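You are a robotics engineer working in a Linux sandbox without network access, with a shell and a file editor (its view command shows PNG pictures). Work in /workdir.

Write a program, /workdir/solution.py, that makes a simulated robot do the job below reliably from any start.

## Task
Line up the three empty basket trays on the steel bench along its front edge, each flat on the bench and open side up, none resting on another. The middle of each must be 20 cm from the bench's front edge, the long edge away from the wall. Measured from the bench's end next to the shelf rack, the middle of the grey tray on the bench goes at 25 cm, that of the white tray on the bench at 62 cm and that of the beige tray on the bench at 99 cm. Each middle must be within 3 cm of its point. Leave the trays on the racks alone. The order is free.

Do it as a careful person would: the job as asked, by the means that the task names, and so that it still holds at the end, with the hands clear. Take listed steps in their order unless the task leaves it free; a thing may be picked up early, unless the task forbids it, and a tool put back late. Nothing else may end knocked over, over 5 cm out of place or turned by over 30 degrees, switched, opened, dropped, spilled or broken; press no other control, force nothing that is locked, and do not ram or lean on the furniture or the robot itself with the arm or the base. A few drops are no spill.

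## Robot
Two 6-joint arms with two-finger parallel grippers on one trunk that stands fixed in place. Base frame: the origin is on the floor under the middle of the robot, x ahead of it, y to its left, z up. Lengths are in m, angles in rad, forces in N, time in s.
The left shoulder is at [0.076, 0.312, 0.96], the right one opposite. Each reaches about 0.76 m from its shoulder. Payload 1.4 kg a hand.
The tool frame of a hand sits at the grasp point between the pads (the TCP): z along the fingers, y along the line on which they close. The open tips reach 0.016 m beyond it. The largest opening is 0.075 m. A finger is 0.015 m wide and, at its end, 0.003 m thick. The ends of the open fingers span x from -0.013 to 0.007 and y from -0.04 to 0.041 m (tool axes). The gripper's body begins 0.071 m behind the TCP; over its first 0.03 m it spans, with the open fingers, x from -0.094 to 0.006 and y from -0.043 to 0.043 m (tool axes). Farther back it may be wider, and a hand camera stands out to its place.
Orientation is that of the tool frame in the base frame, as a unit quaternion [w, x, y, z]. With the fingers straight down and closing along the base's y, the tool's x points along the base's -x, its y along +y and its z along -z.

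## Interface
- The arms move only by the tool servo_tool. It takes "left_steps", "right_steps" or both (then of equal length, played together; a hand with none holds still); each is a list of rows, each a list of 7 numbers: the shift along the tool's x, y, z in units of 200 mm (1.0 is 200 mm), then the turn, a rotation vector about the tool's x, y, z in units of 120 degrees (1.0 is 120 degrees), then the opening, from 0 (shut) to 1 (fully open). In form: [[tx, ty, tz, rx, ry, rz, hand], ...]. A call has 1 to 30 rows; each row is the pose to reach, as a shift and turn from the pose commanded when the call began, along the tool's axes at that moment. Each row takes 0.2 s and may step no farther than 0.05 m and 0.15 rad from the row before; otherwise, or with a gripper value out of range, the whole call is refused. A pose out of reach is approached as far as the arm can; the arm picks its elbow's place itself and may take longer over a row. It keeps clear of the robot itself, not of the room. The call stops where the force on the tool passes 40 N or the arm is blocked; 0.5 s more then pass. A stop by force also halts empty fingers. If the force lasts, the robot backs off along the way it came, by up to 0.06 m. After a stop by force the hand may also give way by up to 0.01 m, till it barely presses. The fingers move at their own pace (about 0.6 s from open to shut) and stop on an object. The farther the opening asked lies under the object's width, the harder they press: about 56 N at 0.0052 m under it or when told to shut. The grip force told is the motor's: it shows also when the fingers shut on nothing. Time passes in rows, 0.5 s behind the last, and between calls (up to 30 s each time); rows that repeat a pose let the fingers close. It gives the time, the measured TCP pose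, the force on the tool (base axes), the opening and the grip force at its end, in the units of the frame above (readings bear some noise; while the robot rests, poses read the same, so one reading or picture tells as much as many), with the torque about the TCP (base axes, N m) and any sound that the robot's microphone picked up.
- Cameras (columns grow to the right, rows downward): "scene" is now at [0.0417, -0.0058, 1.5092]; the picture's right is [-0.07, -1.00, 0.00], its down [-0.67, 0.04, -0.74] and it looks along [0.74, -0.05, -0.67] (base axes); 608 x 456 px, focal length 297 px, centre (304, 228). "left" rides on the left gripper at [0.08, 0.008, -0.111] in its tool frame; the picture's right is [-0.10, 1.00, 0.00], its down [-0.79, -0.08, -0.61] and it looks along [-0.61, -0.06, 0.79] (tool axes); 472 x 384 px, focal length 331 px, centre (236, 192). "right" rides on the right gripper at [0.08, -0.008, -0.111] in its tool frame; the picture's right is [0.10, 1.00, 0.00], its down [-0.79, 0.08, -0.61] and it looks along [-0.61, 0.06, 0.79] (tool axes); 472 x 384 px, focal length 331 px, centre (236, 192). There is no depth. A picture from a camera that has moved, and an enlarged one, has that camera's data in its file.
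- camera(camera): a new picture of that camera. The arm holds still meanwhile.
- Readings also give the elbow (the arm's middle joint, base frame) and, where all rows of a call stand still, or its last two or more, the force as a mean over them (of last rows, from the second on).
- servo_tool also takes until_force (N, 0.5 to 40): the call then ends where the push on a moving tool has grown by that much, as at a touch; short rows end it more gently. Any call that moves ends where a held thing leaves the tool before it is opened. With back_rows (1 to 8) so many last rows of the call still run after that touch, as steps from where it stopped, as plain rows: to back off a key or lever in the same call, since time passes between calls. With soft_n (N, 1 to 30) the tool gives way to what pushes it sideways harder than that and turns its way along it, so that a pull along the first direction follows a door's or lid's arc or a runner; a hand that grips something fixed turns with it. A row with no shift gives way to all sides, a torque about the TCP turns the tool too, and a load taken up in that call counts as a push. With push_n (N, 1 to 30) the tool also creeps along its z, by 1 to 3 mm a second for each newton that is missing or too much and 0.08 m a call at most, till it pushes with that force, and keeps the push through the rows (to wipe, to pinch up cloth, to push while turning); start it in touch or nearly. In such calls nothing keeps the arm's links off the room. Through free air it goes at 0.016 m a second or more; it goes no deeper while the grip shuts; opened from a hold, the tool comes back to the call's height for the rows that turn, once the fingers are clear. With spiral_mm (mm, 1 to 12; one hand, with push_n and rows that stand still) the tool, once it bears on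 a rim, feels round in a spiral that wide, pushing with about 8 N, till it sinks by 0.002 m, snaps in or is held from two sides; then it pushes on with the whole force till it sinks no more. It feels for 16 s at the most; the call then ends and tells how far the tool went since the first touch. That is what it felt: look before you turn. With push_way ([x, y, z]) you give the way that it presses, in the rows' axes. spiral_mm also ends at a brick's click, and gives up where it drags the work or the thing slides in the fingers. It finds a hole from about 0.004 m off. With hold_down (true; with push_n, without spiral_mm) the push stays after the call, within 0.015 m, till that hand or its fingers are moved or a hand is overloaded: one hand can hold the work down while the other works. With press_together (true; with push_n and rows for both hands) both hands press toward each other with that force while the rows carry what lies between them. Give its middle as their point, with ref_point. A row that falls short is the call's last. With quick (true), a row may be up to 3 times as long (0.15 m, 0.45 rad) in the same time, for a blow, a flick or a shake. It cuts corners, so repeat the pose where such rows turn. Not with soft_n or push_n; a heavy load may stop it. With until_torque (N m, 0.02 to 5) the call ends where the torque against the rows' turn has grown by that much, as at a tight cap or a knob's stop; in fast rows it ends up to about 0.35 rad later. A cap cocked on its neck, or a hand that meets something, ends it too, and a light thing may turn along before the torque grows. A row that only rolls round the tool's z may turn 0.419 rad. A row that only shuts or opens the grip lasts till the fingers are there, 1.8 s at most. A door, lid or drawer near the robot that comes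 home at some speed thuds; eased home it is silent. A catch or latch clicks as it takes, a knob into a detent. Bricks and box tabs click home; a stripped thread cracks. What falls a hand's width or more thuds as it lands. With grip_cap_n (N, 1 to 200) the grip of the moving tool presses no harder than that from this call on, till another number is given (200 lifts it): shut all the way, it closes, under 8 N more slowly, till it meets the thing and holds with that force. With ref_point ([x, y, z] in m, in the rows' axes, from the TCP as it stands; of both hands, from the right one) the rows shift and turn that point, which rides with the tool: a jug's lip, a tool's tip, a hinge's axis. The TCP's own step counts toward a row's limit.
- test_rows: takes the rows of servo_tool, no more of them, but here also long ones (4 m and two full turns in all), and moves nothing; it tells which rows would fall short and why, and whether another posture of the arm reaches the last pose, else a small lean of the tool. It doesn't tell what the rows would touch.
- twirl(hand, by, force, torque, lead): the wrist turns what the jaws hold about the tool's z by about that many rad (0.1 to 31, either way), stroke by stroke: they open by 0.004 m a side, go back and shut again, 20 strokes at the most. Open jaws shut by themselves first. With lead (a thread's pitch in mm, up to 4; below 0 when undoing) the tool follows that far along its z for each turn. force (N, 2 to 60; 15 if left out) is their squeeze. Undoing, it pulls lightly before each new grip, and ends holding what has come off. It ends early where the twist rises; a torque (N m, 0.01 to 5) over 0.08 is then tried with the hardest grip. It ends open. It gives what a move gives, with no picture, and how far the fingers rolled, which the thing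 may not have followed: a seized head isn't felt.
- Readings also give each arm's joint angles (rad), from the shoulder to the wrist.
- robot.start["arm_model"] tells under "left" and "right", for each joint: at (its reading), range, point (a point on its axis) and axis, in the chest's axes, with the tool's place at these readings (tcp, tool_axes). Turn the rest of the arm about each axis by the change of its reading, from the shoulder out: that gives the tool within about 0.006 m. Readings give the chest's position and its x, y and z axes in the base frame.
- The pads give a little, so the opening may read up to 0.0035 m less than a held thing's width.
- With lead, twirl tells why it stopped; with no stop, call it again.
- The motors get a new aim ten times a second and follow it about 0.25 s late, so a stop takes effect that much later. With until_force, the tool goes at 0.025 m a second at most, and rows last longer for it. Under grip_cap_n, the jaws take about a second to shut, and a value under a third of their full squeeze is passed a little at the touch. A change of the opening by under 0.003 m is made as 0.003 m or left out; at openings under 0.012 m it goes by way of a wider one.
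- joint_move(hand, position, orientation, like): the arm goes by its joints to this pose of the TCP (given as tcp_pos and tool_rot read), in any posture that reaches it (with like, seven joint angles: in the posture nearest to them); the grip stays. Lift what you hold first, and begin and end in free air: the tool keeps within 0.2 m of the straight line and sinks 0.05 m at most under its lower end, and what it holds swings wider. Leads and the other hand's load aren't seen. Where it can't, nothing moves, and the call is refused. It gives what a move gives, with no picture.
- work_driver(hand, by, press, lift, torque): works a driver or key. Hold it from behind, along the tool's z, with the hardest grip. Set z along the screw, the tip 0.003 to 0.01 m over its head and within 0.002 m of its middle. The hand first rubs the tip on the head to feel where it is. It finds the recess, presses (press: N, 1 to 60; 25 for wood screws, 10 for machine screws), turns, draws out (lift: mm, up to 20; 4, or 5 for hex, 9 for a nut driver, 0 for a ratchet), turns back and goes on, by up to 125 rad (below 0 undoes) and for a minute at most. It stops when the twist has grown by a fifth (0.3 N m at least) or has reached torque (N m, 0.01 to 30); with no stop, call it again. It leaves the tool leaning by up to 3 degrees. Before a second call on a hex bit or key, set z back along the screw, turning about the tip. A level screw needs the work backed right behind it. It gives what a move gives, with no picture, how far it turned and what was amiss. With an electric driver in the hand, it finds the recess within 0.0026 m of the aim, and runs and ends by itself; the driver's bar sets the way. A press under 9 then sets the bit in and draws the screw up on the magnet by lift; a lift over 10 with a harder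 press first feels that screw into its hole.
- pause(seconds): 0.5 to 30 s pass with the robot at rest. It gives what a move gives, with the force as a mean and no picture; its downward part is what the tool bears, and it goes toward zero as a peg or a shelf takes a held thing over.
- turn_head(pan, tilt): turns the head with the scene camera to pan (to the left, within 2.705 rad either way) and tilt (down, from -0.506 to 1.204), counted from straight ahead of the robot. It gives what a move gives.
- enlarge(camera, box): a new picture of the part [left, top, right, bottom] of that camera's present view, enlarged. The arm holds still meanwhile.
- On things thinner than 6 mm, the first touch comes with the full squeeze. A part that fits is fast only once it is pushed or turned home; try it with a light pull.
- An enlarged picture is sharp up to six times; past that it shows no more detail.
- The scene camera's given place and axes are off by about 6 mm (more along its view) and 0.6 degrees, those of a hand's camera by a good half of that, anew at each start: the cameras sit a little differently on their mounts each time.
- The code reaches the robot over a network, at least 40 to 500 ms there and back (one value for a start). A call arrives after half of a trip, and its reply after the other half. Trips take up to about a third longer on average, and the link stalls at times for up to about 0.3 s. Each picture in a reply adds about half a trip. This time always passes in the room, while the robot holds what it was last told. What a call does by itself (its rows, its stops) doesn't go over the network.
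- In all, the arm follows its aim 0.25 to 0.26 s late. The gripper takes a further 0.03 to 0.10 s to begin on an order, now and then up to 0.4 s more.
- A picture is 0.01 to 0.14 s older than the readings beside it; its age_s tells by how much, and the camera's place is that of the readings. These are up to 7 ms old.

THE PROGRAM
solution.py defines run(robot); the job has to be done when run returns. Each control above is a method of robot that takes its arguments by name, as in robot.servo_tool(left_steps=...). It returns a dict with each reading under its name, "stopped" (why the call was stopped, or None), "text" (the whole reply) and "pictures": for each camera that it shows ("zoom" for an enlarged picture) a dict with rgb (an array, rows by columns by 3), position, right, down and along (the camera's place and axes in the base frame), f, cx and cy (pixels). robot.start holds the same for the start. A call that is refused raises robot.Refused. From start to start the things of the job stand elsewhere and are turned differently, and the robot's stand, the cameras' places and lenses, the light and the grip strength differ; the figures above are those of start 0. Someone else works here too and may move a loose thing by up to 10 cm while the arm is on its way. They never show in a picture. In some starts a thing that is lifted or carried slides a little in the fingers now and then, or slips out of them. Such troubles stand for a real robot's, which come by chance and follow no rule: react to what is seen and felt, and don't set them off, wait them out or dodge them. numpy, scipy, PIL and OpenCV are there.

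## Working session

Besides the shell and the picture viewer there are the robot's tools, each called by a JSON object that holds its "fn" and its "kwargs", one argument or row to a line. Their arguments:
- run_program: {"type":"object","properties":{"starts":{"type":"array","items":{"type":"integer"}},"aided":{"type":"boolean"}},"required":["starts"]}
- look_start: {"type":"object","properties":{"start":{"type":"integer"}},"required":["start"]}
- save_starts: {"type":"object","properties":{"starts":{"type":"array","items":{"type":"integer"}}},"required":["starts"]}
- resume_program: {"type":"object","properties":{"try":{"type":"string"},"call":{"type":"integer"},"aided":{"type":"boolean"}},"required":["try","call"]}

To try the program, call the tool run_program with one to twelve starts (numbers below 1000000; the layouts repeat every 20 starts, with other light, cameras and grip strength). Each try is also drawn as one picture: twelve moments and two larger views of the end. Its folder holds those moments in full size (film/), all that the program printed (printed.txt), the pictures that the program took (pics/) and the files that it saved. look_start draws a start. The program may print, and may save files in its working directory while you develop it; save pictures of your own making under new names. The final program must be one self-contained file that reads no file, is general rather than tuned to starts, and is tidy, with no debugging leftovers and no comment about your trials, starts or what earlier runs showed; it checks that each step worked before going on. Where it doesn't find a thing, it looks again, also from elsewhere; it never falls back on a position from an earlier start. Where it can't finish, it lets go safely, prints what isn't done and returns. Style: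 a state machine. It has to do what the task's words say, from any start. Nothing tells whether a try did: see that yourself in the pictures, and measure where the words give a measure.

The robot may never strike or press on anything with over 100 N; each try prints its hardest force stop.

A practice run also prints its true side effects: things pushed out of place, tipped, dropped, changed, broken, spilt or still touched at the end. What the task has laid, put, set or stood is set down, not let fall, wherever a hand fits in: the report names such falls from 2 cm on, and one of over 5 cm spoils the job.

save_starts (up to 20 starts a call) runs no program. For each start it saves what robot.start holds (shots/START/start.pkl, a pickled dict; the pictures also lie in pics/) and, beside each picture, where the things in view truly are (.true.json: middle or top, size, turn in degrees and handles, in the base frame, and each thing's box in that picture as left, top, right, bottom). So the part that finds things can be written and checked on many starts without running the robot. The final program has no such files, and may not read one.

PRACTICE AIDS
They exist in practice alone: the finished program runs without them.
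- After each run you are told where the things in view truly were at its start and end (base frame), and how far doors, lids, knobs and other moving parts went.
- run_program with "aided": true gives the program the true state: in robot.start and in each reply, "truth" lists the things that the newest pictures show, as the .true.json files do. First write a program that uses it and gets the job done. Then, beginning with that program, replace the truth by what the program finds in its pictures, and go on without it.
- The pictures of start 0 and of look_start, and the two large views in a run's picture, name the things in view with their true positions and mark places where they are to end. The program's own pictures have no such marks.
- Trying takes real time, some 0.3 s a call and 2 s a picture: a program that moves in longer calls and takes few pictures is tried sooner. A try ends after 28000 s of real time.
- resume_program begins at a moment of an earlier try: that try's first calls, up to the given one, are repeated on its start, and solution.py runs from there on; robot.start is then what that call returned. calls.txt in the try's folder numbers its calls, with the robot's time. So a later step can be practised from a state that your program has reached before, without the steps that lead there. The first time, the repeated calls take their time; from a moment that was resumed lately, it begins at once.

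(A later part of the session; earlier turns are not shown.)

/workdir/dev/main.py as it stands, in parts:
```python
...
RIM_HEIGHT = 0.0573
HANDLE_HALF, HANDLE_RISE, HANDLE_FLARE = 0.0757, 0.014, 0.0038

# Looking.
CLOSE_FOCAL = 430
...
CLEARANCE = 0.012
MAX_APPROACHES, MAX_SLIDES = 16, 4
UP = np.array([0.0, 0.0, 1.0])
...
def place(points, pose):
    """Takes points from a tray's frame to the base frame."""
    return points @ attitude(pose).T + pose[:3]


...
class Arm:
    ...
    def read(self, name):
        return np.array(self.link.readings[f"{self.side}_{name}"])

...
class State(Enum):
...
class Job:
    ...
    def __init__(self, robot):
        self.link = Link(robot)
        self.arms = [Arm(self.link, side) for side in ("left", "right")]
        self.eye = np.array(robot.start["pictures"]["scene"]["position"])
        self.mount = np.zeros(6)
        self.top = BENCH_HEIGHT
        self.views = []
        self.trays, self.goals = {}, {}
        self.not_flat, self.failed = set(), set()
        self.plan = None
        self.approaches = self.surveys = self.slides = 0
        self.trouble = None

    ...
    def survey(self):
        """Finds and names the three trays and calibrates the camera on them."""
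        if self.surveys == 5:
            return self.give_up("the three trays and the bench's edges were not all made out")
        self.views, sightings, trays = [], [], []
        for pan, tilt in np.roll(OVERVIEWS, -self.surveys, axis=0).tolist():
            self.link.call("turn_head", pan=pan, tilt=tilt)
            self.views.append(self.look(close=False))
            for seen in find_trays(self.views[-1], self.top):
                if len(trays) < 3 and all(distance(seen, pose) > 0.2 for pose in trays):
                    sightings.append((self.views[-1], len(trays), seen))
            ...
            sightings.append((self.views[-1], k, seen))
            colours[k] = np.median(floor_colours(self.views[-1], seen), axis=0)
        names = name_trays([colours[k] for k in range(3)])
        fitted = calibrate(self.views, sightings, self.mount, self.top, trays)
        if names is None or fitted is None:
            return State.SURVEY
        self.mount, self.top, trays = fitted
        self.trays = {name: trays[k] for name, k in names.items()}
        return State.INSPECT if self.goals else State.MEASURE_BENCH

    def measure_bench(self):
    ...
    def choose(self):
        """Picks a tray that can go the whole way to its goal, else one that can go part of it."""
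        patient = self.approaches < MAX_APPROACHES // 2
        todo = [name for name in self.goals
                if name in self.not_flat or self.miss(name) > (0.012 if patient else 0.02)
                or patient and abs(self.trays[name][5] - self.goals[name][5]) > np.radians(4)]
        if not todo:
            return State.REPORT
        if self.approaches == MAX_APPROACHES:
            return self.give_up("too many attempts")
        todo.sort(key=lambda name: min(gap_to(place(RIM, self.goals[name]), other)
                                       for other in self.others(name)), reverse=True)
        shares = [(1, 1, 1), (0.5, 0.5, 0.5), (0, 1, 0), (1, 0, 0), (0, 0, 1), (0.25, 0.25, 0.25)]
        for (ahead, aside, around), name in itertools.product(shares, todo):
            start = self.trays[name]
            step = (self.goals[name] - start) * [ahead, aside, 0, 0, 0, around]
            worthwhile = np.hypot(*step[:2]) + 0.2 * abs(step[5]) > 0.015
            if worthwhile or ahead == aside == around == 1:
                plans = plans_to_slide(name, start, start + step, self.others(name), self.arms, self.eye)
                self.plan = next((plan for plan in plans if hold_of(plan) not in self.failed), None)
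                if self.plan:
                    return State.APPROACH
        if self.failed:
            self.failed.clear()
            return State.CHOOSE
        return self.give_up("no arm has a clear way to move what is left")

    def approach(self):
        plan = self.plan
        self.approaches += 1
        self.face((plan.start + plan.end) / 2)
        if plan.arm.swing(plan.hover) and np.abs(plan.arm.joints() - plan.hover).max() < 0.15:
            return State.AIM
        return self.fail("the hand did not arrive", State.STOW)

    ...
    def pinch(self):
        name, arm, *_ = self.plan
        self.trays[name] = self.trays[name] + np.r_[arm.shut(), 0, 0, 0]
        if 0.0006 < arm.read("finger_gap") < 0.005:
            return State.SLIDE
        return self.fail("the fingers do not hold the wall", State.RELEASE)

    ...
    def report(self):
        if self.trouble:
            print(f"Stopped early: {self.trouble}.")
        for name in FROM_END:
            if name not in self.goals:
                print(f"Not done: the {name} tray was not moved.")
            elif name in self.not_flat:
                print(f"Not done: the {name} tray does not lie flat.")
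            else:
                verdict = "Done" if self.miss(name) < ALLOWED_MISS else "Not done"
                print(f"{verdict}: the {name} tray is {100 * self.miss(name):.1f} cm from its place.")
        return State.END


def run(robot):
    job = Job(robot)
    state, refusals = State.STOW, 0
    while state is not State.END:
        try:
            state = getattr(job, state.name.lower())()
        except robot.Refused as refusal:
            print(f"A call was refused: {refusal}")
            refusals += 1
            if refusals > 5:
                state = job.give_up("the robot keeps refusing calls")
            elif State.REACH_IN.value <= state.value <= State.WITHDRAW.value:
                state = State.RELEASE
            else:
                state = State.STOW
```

View /workdir/runs/011_start117/film.png

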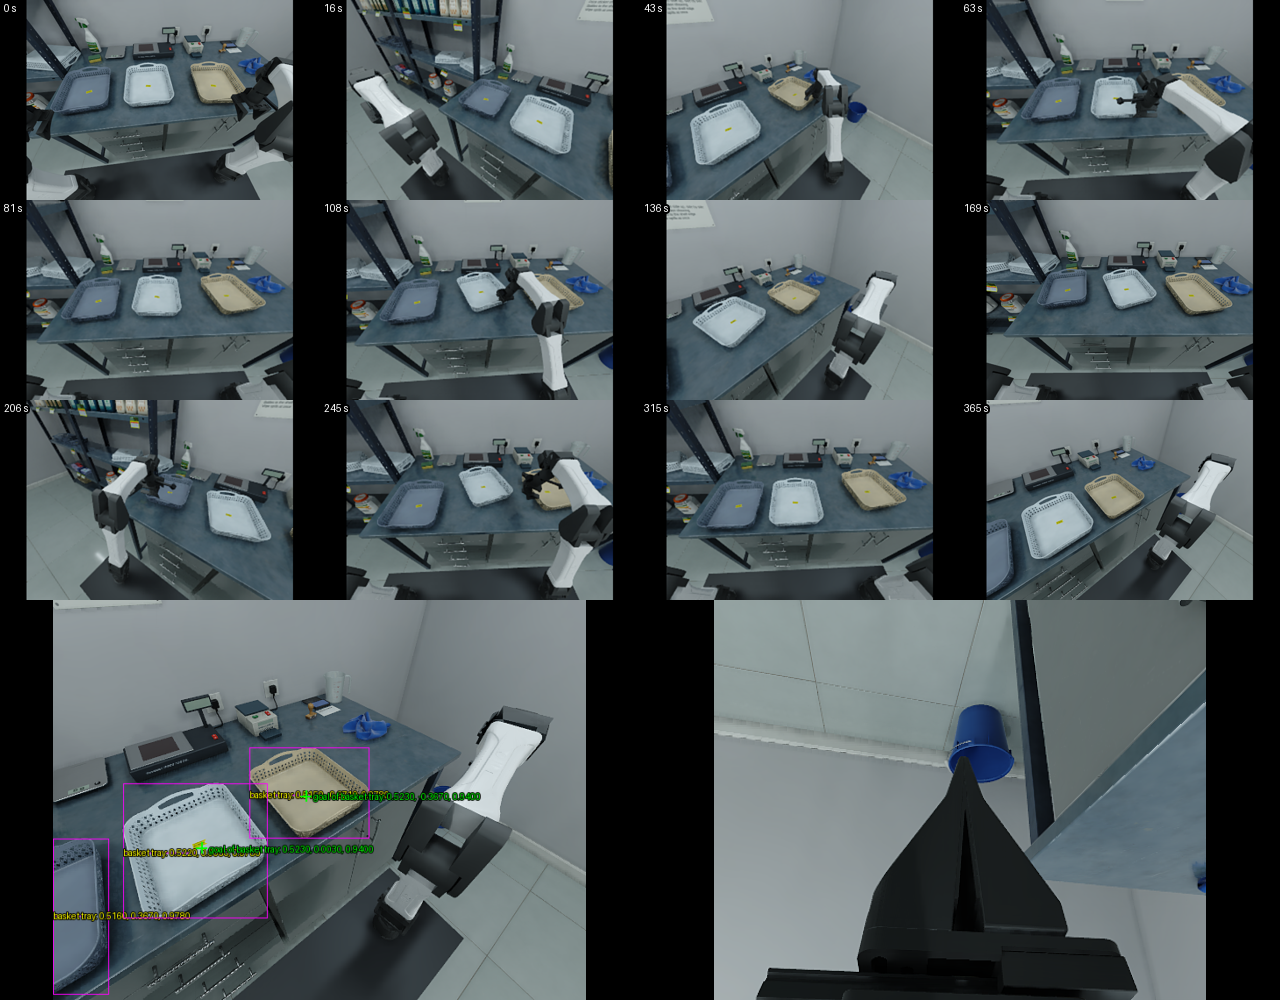

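```bash
cd /workdir && python - <<'E'
p='/workdir/dev/main.py'
s=open(p).read()
def rep(a,b):
    global s
    assert s.count(a)==1,(s.count(a),a)
    s=s.replace(a,b)
rep('if 0.0006 < arm.read("finger_gap") < 0.005:','if WALL_GAP[0] < arm.read("finger_gap") < WALL_GAP[1]:')
rep('HANDLE_HALF, HANDLE_RISE, HANDLE_FLARE = 0.0757, 0.014, 0.0038\n','HANDLE_HALF, HANDLE_RISE, HANDLE_FLARE = 0.0757, 0.014, 0.0038\nWALL_GAP = (0.0005, 0.009)\n')
rep('MAX_APPROACHES, MAX_SLIDES = 16, 4','MAX_SURVEYS, MAX_APPROACHES, MAX_SLIDES, MAX_REFUSALS = 8, 16, 4, 5')
rep('if self.surveys == 5:','if self.surveys == MAX_SURVEYS:')
rep('if refusals > 5:','if refusals > MAX_REFUSALS:')
rep('''        return State.INSPECT if self.goals else State.MEASURE_BENCH
''','''        return State.CHOOSE if self.goals else State.MEASURE_BENCH
''')
rep('''        patient = self.approaches < MAX_APPROACHES // 2
''','''        self.measured = True
        patient = self.approaches < MAX_APPROACHES // 2
''')
rep('''        self.approaches += 1
''','''        self.approaches += 1
        self.measured = False
''')
rep('''        self.plan = None
        self.approaches =''','''        self.measured = False
        self.plan = None
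        self.approaches =''')
rep('''            if name not in self.goals:
                print(f"Not done: the {name} tray was not moved.")
''','''            if not self.measured:
                print(f"Not done: the {name} tray has not been seen at its place.")
''')
open(p,'w').write(s)
E
sed -n '/the arms$/,$p' dev/main.py; awk 'length>110{print FILENAME": "FNR": "length}' dev/main.py
```

```text
# ---------------------------------------------------------------- the arms

class Link:
    """The connection to the robot, with its latest readings."""

    def __init__(self, robot):
        self.robot = robot
        self.readings = dict(robot.start)

    def call(self, control, **arguments):
        reply = getattr(self.robot, control)(**arguments)
        self.readings.update(reply)
        return reply


class Arm:
    """One arm's kinematics and motions. A motion returns whether it ran without a stop."""

    def __init__(self, link, side):
        self.link, self.side = link, side
        model = link.readings["arm_model"][side]
        chest = np.array(link.readings["chest position"])
        self.used = np.linalg.norm(model["axis"], axis=1) > 0.5
        self.zero, self.limits, self.pivots, self.axes = (
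            np.array(model[key])[self.used] for key in ("at", "range", "point", "axis"))
        self.pivots += chest
        self.tcp = np.array(model["tcp"]) + chest
        self.tool = Rotation.from_matrix(np.transpose(model["tool_axes"])).as_matrix()

    def read(self, name):
        return np.array(self.link.readings[f"{self.side}_{name}"])

    def joints(self):
        return self.read("joint angles")[self.used]

    def pose(self):
        return self.read("tcp_pos"), Rotation.from_quat(np.roll(self.read("tool_rot"), -1)).as_matrix()

    def forward(self, joints):
        """The tool's position and rotation, and each joint's pivot and axis."""
        rotation, shift, pivots, axes = np.eye(3), np.zeros(3), [], []
        for pivot, axis, own in zip(self.pivots, self.axes, turn(self.axes * (joints - self.zero)[:, None])):
            pivots.append(rotation @ pivot + shift)
            axes.append(rotation @ axis)
            shift = shift + rotation @ (pivot - own @ pivot)
            rotation = rotation @ own
        return rotation @ self.tcp + shift, rotation @ self.tool, np.array(pivots), np.array(axes)

    def inverse(self, position, rotation, joints=None):
        """Joint angles for a tool pose, well inside their limits, or None."""
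        if joints is None:
            way = position - self.pivots[0]
            swing = np.arctan2(way[1], way[0]) * self.axes[0, 2]
            joints = np.array([swing, 0.4, 1.5, 1.0, 1.57, 0.0])
        low, high = self.limits[:, 0] + JOINT_MARGIN, self.limits[:, 1] - JOINT_MARGIN
        for _ in range(16):
            reached, reached_rotation, pivots, axes = self.forward(joints)
            error = np.r_[position - reached, 0.3 * turn_between(reached_rotation, rotation)]
            if np.linalg.norm(error) < 5e-4:
                return joints
            jacobian = np.vstack([np.cross(axes, reached - pivots).T, 0.3 * axes.T])
            step = np.linalg.solve(jacobian.T @ jacobian + 1e-4 * np.eye(6), jacobian.T @ error)
            joints = np.clip(joints + step / max(1, np.abs(step).max() / 0.5), low, high)
        return None

    def postures(self, poses):
        """Joint angles for a run of neighbouring tool poses, or None if one is out of reach."""
        found = []
        for position, rotation in poses:
            joints = self.inverse(position, rotation, found[-1] if found else None)
            if joints is None:
                return None
            found.append(joints)
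        return found

    def balls(self, joints, gap):
        """Rows of middle and radius of balls that together cover the arm, the gripper and its camera."""
        position, rotation, (_, shoulder, elbow, wrist, roll, _), axes = self.forward(joints)
        crank = elbow + 0.24 * np.cross(wrist - elbow, axes[2])
        motor = roll + axes[4] * (axes[4] @ (roll - wrist))

        def hand(*offset):
            return position + rotation @ offset

        rods = [(shoulder, elbow, 0.045), (elbow, crank, 0.045), (crank, wrist, 0.036), (wrist, roll, 0.04),
                (roll, motor, 0.04), (hand(-0.044, 0, -0.18), hand(-0.044, 0, -0.1), 0.036),
                (hand(-0.07, -0.03, -0.08), hand(-0.07, 0.03, -0.08), 0.028),
                (hand(-0.02, -0.03, -0.08), hand(-0.02, 0.03, -0.08), 0.028),
                (hand(0, 0, -0.1), hand(0.085, 0, -0.115), 0.016)]
        rods += [(hand(-0.03, side, -0.06), hand(0, side, 0), 0.014) for side in (-gap / 2, gap / 2)]
        return np.vstack([np.linspace([*a, radius], [*b, radius], 9) for a, b, radius in rods])

    def send(self, start, poses, opening, **options):
        """Moves the arm's aim through the poses, taking start for where it aims now."""
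        origin, axes = start
        rows = [[*((position - origin) @ axes / 0.2),
                 *(turn_between(axes, rotation) @ axes / np.radians(120)), opening]
                for position, rotation in poses]
        steps = {f"{self.side}_steps": np.array(rows).tolist()}
        return not self.link.call("servo_tool", **steps, **options)["stopped"]

    def follow(self, path, opening, stride, **options):
        """Runs along path(0..1), easing in and out, with no row longer than stride."""
        probes = [path(share) for share in np.linspace(0, 1, 13)]
        pace = max(max(np.linalg.norm(b[0] - a[0]) / stride,
                       np.linalg.norm(turn_between(a[1], b[1])) / (3 * stride))
                   for a, b in zip(probes, probes[1:]))
        count = max(3, int(np.ceil(12 * pace * np.pi / 2)))
        poses = [path(share) for share in (1 - np.cos(np.linspace(0, np.pi, count + 1))) / 2]
        return all(self.send(poses[first], poses[first + 1:first + 31], opening, **options)
                   for first in range(0, count, 30))

    def swing(self, joints):
        start = self.joints()
        return self.follow(lambda share: self.forward(start + share * (joints - start))[:2], OPEN, 0.044)

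    def line(self, position, rotation, **options):
        return self.follow(straight(self.pose(), (position, rotation)), OPEN, 0.02, **options)

    def set_fingers(self, *openings):
        rows = [[0.0] * 6 + [opening] for opening in openings]
        self.link.call("servo_tool", **{f"{self.side}_steps": rows})

    def shut(self):
        """Shuts the fingers, gives way to what they hold and returns the level shift that this makes."""
        before = self.pose()
        self.set_fingers(SHUT)
        position, rotation = self.pose()
        shift = (position - before[0]) * [1, 1, 0]
        if np.linalg.norm(turn_between(before[1], rotation)) > 0.025:
            self.follow(straight(before, (before[0] + shift, rotation)), SHUT, 0.04)
        return shift

    def ease_open(self, opening):
        """Opens the fingers slowly at first, so that what they hold settles; tells whether they opened."""
        for _ in range(6):
            now = self.read("finger_gap") / FULL_GAP
            if now > 0.8 * opening:
                return True
            steps = [step for step in (0.08, 0.16, 0.3, 0.6) if now + 0.04 < step < opening]
            self.set_fingers(*steps, opening, opening)
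        return False

    def parked(self):
        return np.abs(self.joints() - PARK).max() < 0.15


# ---------------------------------------------------------------- planning

Grip = namedtuple("Grip", "site flip lean cant")
Plan = namedtuple("Plan", "name arm grip start end hover")

# Sites count along RIM; lean tips the fingers into the tray, at best as far as its wall slopes;
# cant tips the hand's camera down. The handiest grips come first.
GRIPS = sorted(
    itertools.starmap(Grip, itertools.product(
        (0, 4, -4, 7, -7), (1, -1), np.radians([15, 18, 21]), np.radians([0, 12, 24, -10]))),
    key=lambda grip: 0.04 * abs(grip.site) + 6 * grip.lean + 0.5 * abs(grip.cant))


def hand_pose(tray, grip, back=0.0):
    """The tool's pose astride a tray's wall, or drawn back from there along the fingers."""
    inward = -RIM_NORMALS[grip.site]
    closing = grip.flip * inward
    upright = np.column_stack([np.cross(closing, -UP), closing, -UP])
    hinge = np.cross(inward, UP)
    rotation = turn(grip.lean * hinge) @ upright @ turn([0, -grip.cant, 0])
    position = RIM[grip.site] + 0.0095 * inward - 0.014 * UP - back * rotation[:, 2]
    rotation = turn(HOVER_LEAN * back / HOVER * hinge) @ rotation
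    return place(position, tray), attitude(tray) @ rotation


def fingers_fit(tray, grip, others):
    """Whether the open fingers keep off the other trays."""
    position, rotation = hand_pose(tray, grip)
    fingers = position + np.outer([-0.5, 0.5], FULL_GAP * rotation[:, 1])
    return all(gap_to(fingers, other) > 0.02 for other in others)


def hold_of(plan):
    return plan.name, plan.arm.side, plan.grip.site, plan.grip.flip


def share_in_sight(tray, eye, balls):
    """The share of a tray's rim that the balls of an arm leave in sight of the eye."""
    rays = place(RIM, tray) - eye
    ways = balls[:, :3] - eye
    along = rays @ ways.T / np.linalg.norm(rays, axis=1, keepdims=True)
    return np.mean(np.all(np.sum(ways ** 2, axis=1) - along ** 2 > balls[:, 3] ** 2, axis=1))


def plans_to_slide(name, start, end, others, arms, eye):
    """The arms and grips that slide a tray from start to end, the handiest in good sight first."""
    if not route_is_clear(start, end, others):
        return
    middle = (start + end) / 2
    stations = [(start, 0), (start, HOVER / 2), (start, HOVER), (middle, 0),
                (end, 0), (end, HOVER / 2), (end, HOVER)]
    grips = [grip for grip in GRIPS if fingers_fit(start, grip, others) and fingers_fit(end, grip, others)]
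    arms = sorted(arms, key=lambda arm: distance(arm.pivots[0], middle))
    second_best = []
    for arm, grip in itertools.product(arms, grips):
        postures = arm.postures(hand_pose(tray, grip, back) for tray, back in stations)
        if postures:
            plan = Plan(name, arm, grip, start, end, postures[2])
            sight = min(share_in_sight(tray, eye, arm.balls(joints, FULL_GAP))
                        for (tray, _), joints in zip(stations, postures))
            if sight > GOOD_SIGHT:
                yield plan
            elif sight > POOR_SIGHT:
                second_best.append((sight, plan))
    for _, plan in sorted(second_best, key=lambda entry: -entry[0]):
        yield plan


# ---------------------------------------------------------------- the state machine

class State(Enum):
    STOW = auto()
    SURVEY = auto()
    MEASURE_BENCH = auto()
    CHOOSE = auto()
    APPROACH = auto()
    AIM = auto()
    REACH_IN = auto()
    CHECK = auto()
    PINCH = auto()
    SLIDE = auto()
    LOOSEN = auto()
    RELEASE = auto()
    WITHDRAW = auto()
    INSPECT = auto()
    REPORT = auto()
    END = auto()


class Job:
    """Each state is the method of its name, which returns the next state."""

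    def __init__(self, robot):
        self.link = Link(robot)
        self.arms = [Arm(self.link, side) for side in ("left", "right")]
        self.eye = np.array(robot.start["pictures"]["scene"]["position"])
        self.mount = np.zeros(6)
        self.top = BENCH_HEIGHT
        self.views = []
        self.trays, self.goals = {}, {}
        self.not_flat, self.failed = set(), set()
        self.measured = False
        self.plan = None
        self.approaches = self.surveys = self.slides = 0
        self.trouble = None

    # Looking.

    def look(self, close=True):
        if close:
            scene = self.link.robot.start["pictures"]["scene"]
            half = np.array(scene["rgb"].shape[1::-1]) / 2
            part = half * min(1, scene["f"] / CLOSE_FOCAL)
            box = np.round(np.r_[half - part, half + part]).astype(int).tolist()
            picture = self.link.call("enlarge", camera="scene", box=box)["pictures"]["zoom"]
        else:
            picture = self.link.call("camera", camera="scene")["pictures"]["scene"]
        balls = [arm.balls(arm.joints(), arm.read("finger_gap")) for arm in self.arms]
        return View(picture, self.mount, np.vstack(balls))

    def face(self, point, aside=0.0):
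        way = point[:3] - self.eye
        self.link.call("turn_head", pan=float(np.arctan2(way[1], way[0]) + aside),
                       tilt=float(min(1.2, np.arctan2(-way[2], np.hypot(*way[:2])) + 0.04)))

    def flat(self, pose):
        return resting(pose[0], pose[1], self.top, pose[5])

    def others(self, name):
        return [pose for other, pose in self.trays.items() if other != name]

    def watch(self):
        """Notes where the trays in sight stand now, and tells whether the one at hand is among them."""
        view, in_sight = self.look(), set()
        for name, pose in self.trays.items():
            seen = track_tray(view, self.top, pose, Lie.FLAT)
            if seen is not None:
                self.trays[name] = self.flat(seen)
                in_sight.add(name)
        return self.plan.name in in_sight

    def miss(self, name):
        return distance(self.trays[name], self.goals[name])

    def fail(self, what, then):
        """Notes that the present hold did not work, so that the next attempt takes another."""
        print(f"At the {self.plan.name} tray, {what}.")
        self.failed.add(hold_of(self.plan))
        return then

    def give_up(self, trouble):
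        self.trouble = trouble
        return State.REPORT

    # States.

    def stow(self):
        for arm in self.arms:
            for _ in range(3):
                if not arm.parked():
                    arm.swing(PARK)
            if not arm.parked():
                return self.give_up(f"the {arm.side} arm does not get out of the way")
        return State.INSPECT if self.goals else State.SURVEY

    def survey(self):
        """Finds and names the three trays and calibrates the camera on them."""
        if self.surveys == MAX_SURVEYS:
            return self.give_up("the three trays and the bench's edges were not all made out")
        self.views, sightings, trays = [], [], []
        for pan, tilt in np.roll(OVERVIEWS, -self.surveys, axis=0).tolist():
            self.link.call("turn_head", pan=pan, tilt=tilt)
            self.views.append(self.look(close=False))
            for seen in find_trays(self.views[-1], self.top):
                if len(trays) < 3 and all(distance(seen, pose) > 0.2 for pose in trays):
                    sightings.append((self.views[-1], len(trays), seen))
                    trays.append(seen)
            if len(trays) == 3:
                break
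        self.surveys += 1
        if len(trays) < 3:
            return State.SURVEY

        colours = {}
        for k in np.argsort([pose[1] for pose in trays]):
            self.face(trays[k])
            self.views.append(self.look())
            seen = track_tray(self.views[-1], self.top, trays[k], Lie.UNCALIBRATED)
            if seen is None:
                return State.SURVEY
            sightings.append((self.views[-1], k, seen))
            colours[k] = np.median(floor_colours(self.views[-1], seen), axis=0)
        names = name_trays([colours[k] for k in range(3)])
        fitted = calibrate(self.views, sightings, self.mount, self.top, trays)
        if names is None or fitted is None:
            return State.SURVEY
        self.mount, self.top, trays = fitted
        self.trays = {name: trays[k] for name, k in names.items()}
        return State.CHOOSE if self.goals else State.MEASURE_BENCH

    def measure_bench(self):
        """Sets the goals from the front edge and from the rack's end, on which two views must agree."""
        trays = list(self.trays.values())
        edge = front_edge(self.views, self.top, trays)
        if edge is None:
            return State.SURVEY
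        heading, front = edge
        axes = turn(heading * UP)
        leftmost = max((pose[:3] @ axes)[1] for pose in trays)
        ends = [left_end(self.views[-1], self.top, trays, heading, front)]
        for aside in (-0.05, -0.4, 0.15, -0.25):
            self.face(axes @ [front + 0.08, leftmost + 0.25, self.top], aside)
            end = left_end(self.look(), self.top, trays, heading, front)
            same = [other for other in ends if None not in (end, other) and abs(end - other) < 0.006]
            if same:
                for name, along in FROM_END.items():
                    x, y, _ = axes @ [front + FROM_FRONT, np.mean(same + [end]) - along, 0]
                    self.goals[name] = resting(x, y, self.top, heading)
                return State.CHOOSE
            ends.append(end)
        return State.SURVEY

    def choose(self):
        """Picks a tray that can go the whole way to its goal, else one that can go part of it."""
        self.measured = True
        patient = self.approaches < MAX_APPROACHES // 2
        todo = [name for name in self.goals
                if name in self.not_flat or self.miss(name) > (0.012 if patient else 0.02)
                or patient and abs(self.trays[name][5] - self.goals[name][5]) > np.radians(4)]
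        if not todo:
            return State.REPORT
        if self.approaches == MAX_APPROACHES:
            return self.give_up("too many attempts")
        todo.sort(key=lambda name: min(gap_to(place(RIM, self.goals[name]), other)
                                       for other in self.others(name)), reverse=True)
        shares = [(1, 1, 1), (0.5, 0.5, 0.5), (0, 1, 0), (1, 0, 0), (0, 0, 1), (0.25, 0.25, 0.25)]
        for (ahead, aside, around), name in itertools.product(shares, todo):
            start = self.trays[name]
            step = (self.goals[name] - start) * [ahead, aside, 0, 0, 0, around]
            worthwhile = np.hypot(*step[:2]) + 0.2 * abs(step[5]) > 0.015
            if worthwhile or ahead == aside == around == 1:
                plans = plans_to_slide(name, start, start + step, self.others(name), self.arms, self.eye)
                self.plan = next((plan for plan in plans if hold_of(plan) not in self.failed), None)
                if self.plan:
                    return State.APPROACH
        if self.failed:
            self.failed.clear()
            return State.CHOOSE
        return self.give_up("no arm has a clear way to move what is left")

    def approach(self):
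        plan = self.plan
        self.approaches += 1
        self.measured = False
        self.face((plan.start + plan.end) / 2)
        if plan.arm.swing(plan.hover) and np.abs(plan.arm.joints() - plan.hover).max() < 0.15:
            return State.AIM
        return self.fail("the hand did not arrive", State.STOW)

    def aim(self):
        """From just above the wall, makes sure that the tray is still there and its way still free."""
        name, _, _, start, end, _ = self.plan
        if not self.watch():
            return self.fail("the rim is not in sight", State.STOW)
        now = self.trays[name]
        if (distance(now, start) < 0.015 and abs(now[5] - start[5]) < 0.08
                and route_is_clear(start, end, self.others(name))):
            return State.REACH_IN
        print(f"At the {name} tray, something has moved.")
        return State.STOW

    def reach_in(self):
        name, arm, grip, *_ = self.plan
        self.slides = 0
        position, rotation = hand_pose(self.trays[name], grip)
        arm.line(position, rotation, until_force=20)
        if np.linalg.norm(arm.pose()[0] - position) < 0.016:
            return State.CHECK
        return self.fail("the fingers did not get astride the wall", State.WITHDRAW)

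    def check(self):
        """Measures the tray while its wall stands loose between the fingers."""
        name, arm, grip, _, end, _ = self.plan
        if not self.watch():
            return self.fail("the rim is not in sight", State.RELEASE)
        now = self.trays[name]
        if distance(hand_pose(now, grip)[0], arm.pose()[0]) > 0.03:
            return self.fail("the wall is not where the fingers are", State.RELEASE)
        slack = 1 if self.slides < 2 else 2
        if distance(now, end) < 0.005 * slack and abs(end[5] - now[5]) < np.radians(2) * slack:
            return State.RELEASE
        if self.slides == MAX_SLIDES or not route_is_clear(now, end, self.others(name)):
            return self.fail("this hold does not bring it to its place", State.RELEASE)
        return State.PINCH

    def pinch(self):
        name, arm, *_ = self.plan
        self.trays[name] = self.trays[name] + np.r_[arm.shut(), 0, 0, 0]
        if WALL_GAP[0] < arm.read("finger_gap") < WALL_GAP[1]:
            return State.SLIDE
        return self.fail("the fingers do not hold the wall", State.RELEASE)

    def slide(self):
        """Slides the tray by what is still missing."""
        name, arm, _, _, end, _ = self.plan
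        now = self.trays[name]
        position, rotation = arm.pose()

        def path(share):
            twist = turn(share * (end[5] - now[5]) * UP)
            return (now + share * (end - now))[:3] + twist @ (position - now[:3]), twist @ rotation

        self.slides += 1
        done = arm.follow(path, SHUT, 0.012)
        self.trays[name] = end if done else (now + end) / 2
        return State.LOOSEN if done else self.fail("the slide was stopped", State.RELEASE)

    def loosen(self):
        if self.plan.arm.ease_open(LOOSE):
            return State.CHECK
        return self.fail("the fingers did not loosen", State.RELEASE)

    def release(self):
        arm = self.plan.arm
        if arm.ease_open(OPEN):
            return State.WITHDRAW
        return self.give_up(f"the {arm.side} hand does not open")

    def withdraw(self):
        """Draws the fingers straight out of the tray, up to above all rims."""
        arm, grip = self.plan.arm, self.plan.grip
        for _ in range(3):
            position, rotation = arm.pose()
            rise = self.top + RIM_HEIGHT + HOVER - 0.005 - position[2]
            if rise < 0.02:
                return State.STOW
            hinge = grip.flip * np.cross(rotation[:, 1], UP)
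            arm.line(position + rise / rotation[2, 2] * rotation[:, 2],
                     turn(HOVER_LEAN * rise / HOVER * hinge) @ rotation)
        return self.give_up(f"the {arm.side} hand does not come clear")

    def inspect(self):
        """Measures all trays with both hands out of the way."""
        self.not_flat = set()
        for name, pose in self.trays.items():
            self.face(pose)
            seen = track_tray(self.look(), self.top, pose, Lie.TILTED)
            if seen is None:
                return State.SURVEY
            self.trays[name] = self.flat(seen)
            if place(FOOT, seen)[:, 2].max() > self.top + 0.015:
                self.not_flat.add(name)
        return State.CHOOSE

    def report(self):
        if self.trouble:
            print(f"Stopped early: {self.trouble}.")
        for name in FROM_END:
            if not self.measured:
                print(f"Not done: the {name} tray has not been seen at its place.")
            elif name in self.not_flat:
                print(f"Not done: the {name} tray does not lie flat.")
            else:
                verdict = "Done" if self.miss(name) < ALLOWED_MISS else "Not done"
                print(f"{verdict}: the {name} tray is {100 * self.miss(name):.1f} cm from its place.")
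        return State.END


def run(robot):
    job = Job(robot)
    state, refusals = State.STOW, 0
    while state is not State.END:
        try:
            state = getattr(job, state.name.lower())()
        except robot.Refused as refusal:
            print(f"A call was refused: {refusal}")
            refusals += 1
            if refusals > MAX_REFUSALS:
                state = job.give_up("the robot keeps refusing calls")
            elif State.REACH_IN.value <= state.value <= State.WITHDRAW.value:
                state = State.RELEASE
            else:
                state = State.STOW
```

```bash
cd /workdir && wc -l dev/main.py && sed -n 1,330p dev/main.py
```

```text
942 dev/main.py
"""Lines up three basket trays along the front edge of a steel bench.

The head camera finds the trays by their rims and the bench by its edges. Each
tray is pinched by its near wall and slid over the bench to its place, watched
all the way, and at the end all three are measured again with the hands clear.

A tray's pose is [x, y, z, roll, pitch, yaw] of the middle of its underside.
"""
import itertools
from collections import namedtuple
from enum import Enum, auto

import cv2
import numpy as np
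from scipy.spatial.transform import Rotation

# The task.
FROM_FRONT = 0.20
FROM_END = {"grey": 0.25, "white": 0.62, "beige": 0.99}
ALLOWED_MISS = 0.03

# The things. The bench's height is a first guess, refined from the pictures.
BENCH_HEIGHT = 0.94
BEVEL = 0.004
TRAY_HALF = np.array([0.1792, 0.1489])
TRAY_CORNER = 0.0518
RIM_HEIGHT = 0.0573
HANDLE_HALF, HANDLE_RISE, HANDLE_FLARE = 0.0757, 0.014, 0.0038
WALL_GAP = (0.0005, 0.009)

# Looking.
CLOSE_FOCAL = 430
SLIVER = (1.0, 6.0)
GOOD_SIGHT, POOR_SIGHT = 0.55, 0.4
OVERVIEWS = [(0.0, 0.8), (0.5, 0.8), (-0.5, 0.8), (0.2, 0.6), (-0.2, 1.0)]
WORKSPACE = np.array([[0.3, -0.9], [0.95, 0.9]])
MOUNT_SPREAD = np.array([0.004] * 3 + [0.008] * 3)

# Moving.
PARK = np.array([-1.45, -0.15, 1.5, 1.3, 1.57, 0.0])
OPEN, LOOSE, SHUT, FULL_GAP = 1.0, 0.25, 0.0, 0.075
HOVER, HOVER_LEAN = 0.085, 0.15
JOINT_MARGIN = 0.06
CLEARANCE = 0.012
MAX_SURVEYS, MAX_APPROACHES, MAX_SLIDES, MAX_REFUSALS = 8, 16, 4, 5
UP = np.array([0.0, 0.0, 1.0])


# ---------------------------------------------------------------- geometry

def turn(vector):
    return Rotation.from_rotvec(vector).as_matrix()


def turn_between(first, second):
    return Rotation.from_matrix(second @ first.T).as_rotvec()


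def straight(start, end):
    """The straight path(0..1) between two tool poses, each a position and a rotation."""
    twist = turn_between(start[1], end[1])
    return lambda share: (start[0] + share * (end[0] - start[0]), turn(share * twist) @ start[1])


def attitude(pose):
    return Rotation.from_euler("xyz", pose[3:]).as_matrix()


def place(points, pose):
    """Takes points from a tray's frame to the base frame."""
    return points @ attitude(pose).T + pose[:3]


def resting(x, y, top, yaw):
    """A tray flat on the bench; its two ends are alike, so yaw stays within a half turn."""
    return np.array([x, y, top, 0.0, 0.0, (yaw + np.pi / 2) % np.pi - np.pi / 2])


def distance(first, second):
    return np.hypot(*(first[:2] - second[:2]))


def robust_fit(errors, values, scale, rounds):
    """Gauss-Newton steps on errors(values), in which errors well above scale count little."""
    for _ in range(rounds):
        now = errors(values)
        slopes = np.column_stack([(errors(values + nudge) - now) / 1e-4
                                  for nudge in 1e-4 * np.eye(len(values))])
        weighted = slopes.T / (1 + (now / scale) ** 2)
        values = values - np.linalg.solve(weighted @ slopes + np.eye(len(values)), weighted @ now)
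    return values


def rim_outline(count=128):
    """Even points round the rim from the middle of the near wall, and their outward normals."""
    arcs = []
    for quarter, signs in enumerate([(-1, -1), (1, -1), (1, 1), (-1, 1)]):
        angles = np.pi * (1 + (quarter + np.linspace(0, 1, 24)) / 2)
        arcs.append((TRAY_HALF - TRAY_CORNER) * signs
                    + TRAY_CORNER * np.c_[np.cos(angles), np.sin(angles)])
    line = np.vstack([[-TRAY_HALF[0], 0], *arcs, [-TRAY_HALF[0], 0]])
    along = np.r_[0, np.cumsum(np.linalg.norm(np.diff(line, axis=0), axis=1))]
    at = np.arange(count) * along[-1] / count
    x, y = (np.interp(at, along, values) for values in line.T)
    normals = np.c_[np.roll(y, -1) - np.roll(y, 1), np.roll(x, 1) - np.roll(x, -1), 0 * x]
    normals /= np.linalg.norm(normals, axis=1, keepdims=True)
    handle = np.maximum(0, 1 - (y / HANDLE_HALF) ** 2)
    points = np.c_[x + np.sign(x) * HANDLE_FLARE * handle, y, RIM_HEIGHT + HANDLE_RISE * handle]
    return points, normals


RIM, RIM_NORMALS = rim_outline()
FOOT = (RIM - 0.015 * RIM_NORMALS) * [1, 1, 0]


def gap_to(points, pose):
    """The least level distance from the points to a tray's outline, negative inside it."""
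    beyond = np.abs((points - pose[:3]) @ attitude(pose))[:, :2] - (TRAY_HALF - TRAY_CORNER)
    outside = np.linalg.norm(np.maximum(beyond, 0), axis=1)
    return (outside + np.minimum(beyond.max(axis=1), 0)).min() - TRAY_CORNER


def route_is_clear(start, end, others):
    """Whether a tray slid straight from start to end keeps off the other trays."""
    for other in others:
        gaps = [gap_to(place(RIM, start + share * (end - start)), other)
                for share in np.linspace(0, 1, 9)]
        if min(gaps) < min(CLEARANCE, gaps[0] - 0.003):
            return False
    return True


# ---------------------------------------------------------------- pictures

class View:
    """A picture of the head camera, corrected for the error of the camera's mount."""

    def __init__(self, picture, mount, arm_balls):
        self.rgb = np.asarray(picture["rgb"], np.float32)
        self.focal = picture["f"]
        self.centre = np.array([picture["cx"], picture["cy"]]) - 0.5
        self.told_position = np.array(picture["position"])
        self.told_axes = np.column_stack([picture[k] for k in ("right", "down", "along")])
        self.remount(mount)
        self.shade = cv2.GaussianBlur(np.log(self.rgb.mean(axis=2) + 10), (0, 0), 0.7)
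        self.clear = np.ones(self.shade.shape, np.float32)
        for middle, radius in zip(arm_balls[:, :3], arm_balls[:, 3]):
            depth = (middle - self.position) @ self.axes[:, 2]
            if depth > 2 * radius:
                size = self.focal * radius * np.linalg.norm(middle - self.position) / depth ** 2
                cv2.circle(self.clear, self.pixel(middle).tolist(), int(size), 0, -1)

    def remount(self, mount):
        self.position = self.told_position + self.told_axes @ mount[:3]
        self.axes = self.told_axes @ turn(mount[3:])

    def project(self, points):
        local = (points - self.position) @ self.axes
        return self.centre + self.focal * local[..., :2] / np.maximum(local[..., 2:], 0.02)

    def pixel(self, points):
        return np.round(self.project(points)).astype(np.int32)

    @staticmethod
    def sample(image, pixels):
        grid = pixels.reshape(len(pixels), -1, 2).astype(np.float32)
        values = cv2.remap(image, grid, None, cv2.INTER_LINEAR)
        return values.reshape(pixels.shape[:-1] + image.shape[2:])

    def shows(self, points):
        """Which of the points lie in the picture and are not behind an arm."""
        return self.sample(self.clear, self.project(points)) > 0.99

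    def bare(self, points, trays):
        """Which of the points are in sight and not behind a tray either."""
        clear = self.clear.copy()
        for pose in trays:
            body = np.vstack([RIM + 0.008 * RIM_NORMALS, FOOT + 0.015 * RIM_NORMALS])
            cv2.fillConvexPoly(clear, cv2.convexHull(self.pixel(place(body, pose))), 0)
        return self.sample(clear, self.project(points)) > 0.99


def level_grid(xs, ys, z):
    return np.stack(np.broadcast_arrays(xs[:, None], ys[None, :], z), axis=-1)


def shrunk(mask, size):
    return cv2.erode(mask.astype(np.uint8), np.ones((size, size), np.uint8), borderValue=0) > 0


# ---------------------------------------------------------------- finding the trays

Edges = namedtuple("Edges", "index pixels normals sought")
Sighting = namedtuple("Sighting", "pose merit")


class Lie(Enum):
    """How a fitted tray may lie: the free parts of its pose, and how firmly it keeps to the bench."""
    FLAT = ([0, 1, 5], 0)
    TILTED = ([0, 1, 2, 3, 4, 5], 2000)
    UNCALIBRATED = ([0, 1, 2, 3, 4, 5], 100)


def rim_candidates(view, top, low, high, yaws, count):
    """The likeliest poses of a tray with its middle between low and high, seen from above."""
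    cell, border, ways = 0.004, 60, 24
    xs, ys = (np.arange(a - border * cell, b + border * cell, cell) for a, b in zip(low, high))
    grid = level_grid(xs, ys, top + RIM_HEIGHT)
    shade = view.sample(view.shade, view.project(grid))
    seen = shrunk(view.shows(grid), 5).astype(np.float32)
    rows, columns = np.mgrid[-6:7, -6:7]
    darkening = []
    for angle in np.arange(ways) * 2 * np.pi / ways:
        across = rows * np.cos(angle) + columns * np.sin(angle)
        along = columns * np.cos(angle) - rows * np.sin(angle)
        kernel = -across * np.exp(-across ** 2 / 1.6 - along ** 2 / 14)
        step = cv2.filter2D(shade, -1, 2 * kernel / np.abs(kernel).sum())
        darkening.append(cv2.dilate(np.clip(step / 0.12, 0, 1), np.ones((3, 3))) * seen)

    plain = np.flatnonzero(RIM[:, 2] < RIM_HEIGHT + 0.002)[::2]
    height, width = len(xs) - 2 * border, len(ys) - 2 * border
    best, best_yaw = np.zeros((2, height, width), np.float32)
    for yaw in yaws:
        offsets = np.round(RIM[plain] @ turn(yaw * UP).T / cell).astype(int) + border
        facing = np.arctan2(RIM_NORMALS[plain, 1], RIM_NORMALS[plain, 0]) + yaw
        total, visible = np.zeros((2, height, width), np.float32)
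        for (i, j, _), way in zip(offsets, np.round(facing * ways / (2 * np.pi)).astype(int)):
            total += darkening[way % ways][i:i + height, j:j + width]
            visible += seen[i:i + height, j:j + width]
        score = total / (visible + 0.2 * len(plain))
        best_yaw[score > best] = yaw
        best = np.maximum(best, score)

    poses = []
    for _ in range(count):
        i, j = np.unravel_index(best.argmax(), best.shape)
        poses.append(resting(xs[i + border], ys[j + border], top, best_yaw[i, j]))
        best[max(0, i - 5):i + 6, max(0, j - 5):j + 6] = 0
    return poses


def rim_edges(view, pose, reach):
    """The light-to-dark steps within reach pixels of where a tray's rim is expected.

    None are sought where the wall shows as a sliver, since its foot would pass for the rim.
    """
    pixels = view.project(place(RIM, pose))
    tangents = np.roll(pixels, -1, axis=0) - np.roll(pixels, 1, axis=0)
    tangents /= np.linalg.norm(tangents, axis=1, keepdims=True) + 1e-9
    normals = np.c_[-tangents[:, 1], tangents[:, 0]]
    offsets = np.arange(-reach - 0.5, reach + 0.51, 0.25)
    probes = pixels[:, None] + normals[:, None] * offsets[:, None]
    shade = np.mean([view.sample(view.shade, probes + side * tangents[:, None])
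                     for side in (-2, -1, 0, 1, 2)], axis=0)
    steps, offsets = shade[:, :-4] - shade[:, 4:], offsets[2:-2]
    merit = np.minimum(steps, 0.2) * np.exp(-0.5 * (offsets / reach) ** 2) + 0.2 * steps
    merit[:, 1:-1][(steps[:, 1:-1] < steps[:, :-2]) | (steps[:, 1:-1] < steps[:, 2:])] = 0
    choice = merit[:, 1:-1].argmax(axis=1) + 1
    wall = np.sum((view.project(place(FOOT, pose)) - pixels) * normals, axis=1)
    sought = view.shows(place(RIM, pose)) & ((wall < SLIVER[0]) | (wall > SLIVER[1]))
    index = np.flatnonzero(sought & (merit[np.arange(len(RIM)), choice] > 0.035))
    return Edges(index, (pixels + normals * offsets[choice, None])[index], normals[index], sought.sum())


def edge_errors(view, pose, edges):
    return np.sum((view.project(place(RIM[edges.index], pose)) - edges.pixels) * edges.normals, 1)


def floor_colours(view, pose):
    """The colours of those spots of a tray's floor that neither its walls nor an arm hide."""
    spots = level_grid(np.linspace(-0.12, 0.12, 17), np.linspace(-0.09, 0.09, 13), 0.003)
    spots = place(spots.reshape(-1, 3), pose)
    opening = view.project(place(RIM - 0.012 * RIM_NORMALS, pose)).astype(np.float32)
    pixels = view.project(spots)
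    inside = [cv2.pointPolygonTest(opening, pixel, False) > 0 for pixel in pixels.tolist()]
    return view.sample(view.rgb, pixels)[view.shows(spots) & inside]


def fit_rim(view, guess, lie):
    """Fits a tray to the picture from a flat guess, or returns None where there is no tray."""
    pose = guess.copy()

    def errors(values):
        pose[free] = values
        dip = np.linalg.norm([0.13 * pose[3], 0.16 * pose[4], 0.002]) - 0.002
        return np.r_[edge_errors(view, pose, edges), 20 * pose[3:5], firmness * (pose[2] - dip - guess[2])]

    for stage, reach in enumerate(np.array([8, 5, 5, 4, 3, 2.5]) * max(0.7, view.focal / 500)):
        edges = rim_edges(view, pose, reach)
        if len(edges.index) < 20:
            return None
        free, firmness = (lie if stage >= 2 else Lie.FLAT).value
        pose[free] = robust_fit(errors, pose[free], reach / 4, 3)
    edges = rim_edges(view, pose, 4)
    hits = np.sum(np.abs(edge_errors(view, pose, edges)) < 1.0)
    floor = np.log(floor_colours(view, pose) + 10)
    even = len(floor) < 80 or np.mean(np.abs(floor - np.median(floor, axis=0)).max(axis=1) < 0.2) > 0.7
    if edges.sought < 0.25 * len(RIM) or hits < 0.72 * edges.sought or not even:
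        return None
    return Sighting(pose, (3 * hits - 2 * edges.sought) / len(RIM))


def find_trays(view, top):
    """The poses of all the trays within reach, the best seen first."""
    guesses = rim_candidates(view, top, *WORKSPACE, np.radians(np.arange(-90, 90, 3)), 16)
    sightings = filter(None, [fit_rim(view, guess, Lie.UNCALIBRATED) for guess in guesses])
    found = []
    for pose, merit in sorted(sightings, key=lambda sighting: -sighting.merit):
        if merit > 0.3 and all(distance(pose, other) > 0.2 for other in found):
            found.append(pose)
    return found


def track_tray(view, top, last, lie):
    """The pose of a tray at or near the place where it is expected, or None."""
    last = resting(last[0], last[1], top, last[5])
    guesses = rim_candidates(view, top, last[:2] - 0.13, last[:2] + 0.13,
                             last[5] + np.radians(np.arange(-36, 37, 3)), 3)
    sightings = list(filter(None, [fit_rim(view, guess, lie) for guess in [last] + guesses]))
    if not sightings:
        return None
    return max(sightings, key=lambda sighting: sighting.merit - distance(sighting.pose, last)).pose


def calibrate(views, sightings, mount, top, trays):
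    """Fits the camera's mount, the bench's height and the resting trays to all the views.

    sightings holds (view, number of the tray, pose as fitted in that view alone).
    """
    def unpack(values):
```

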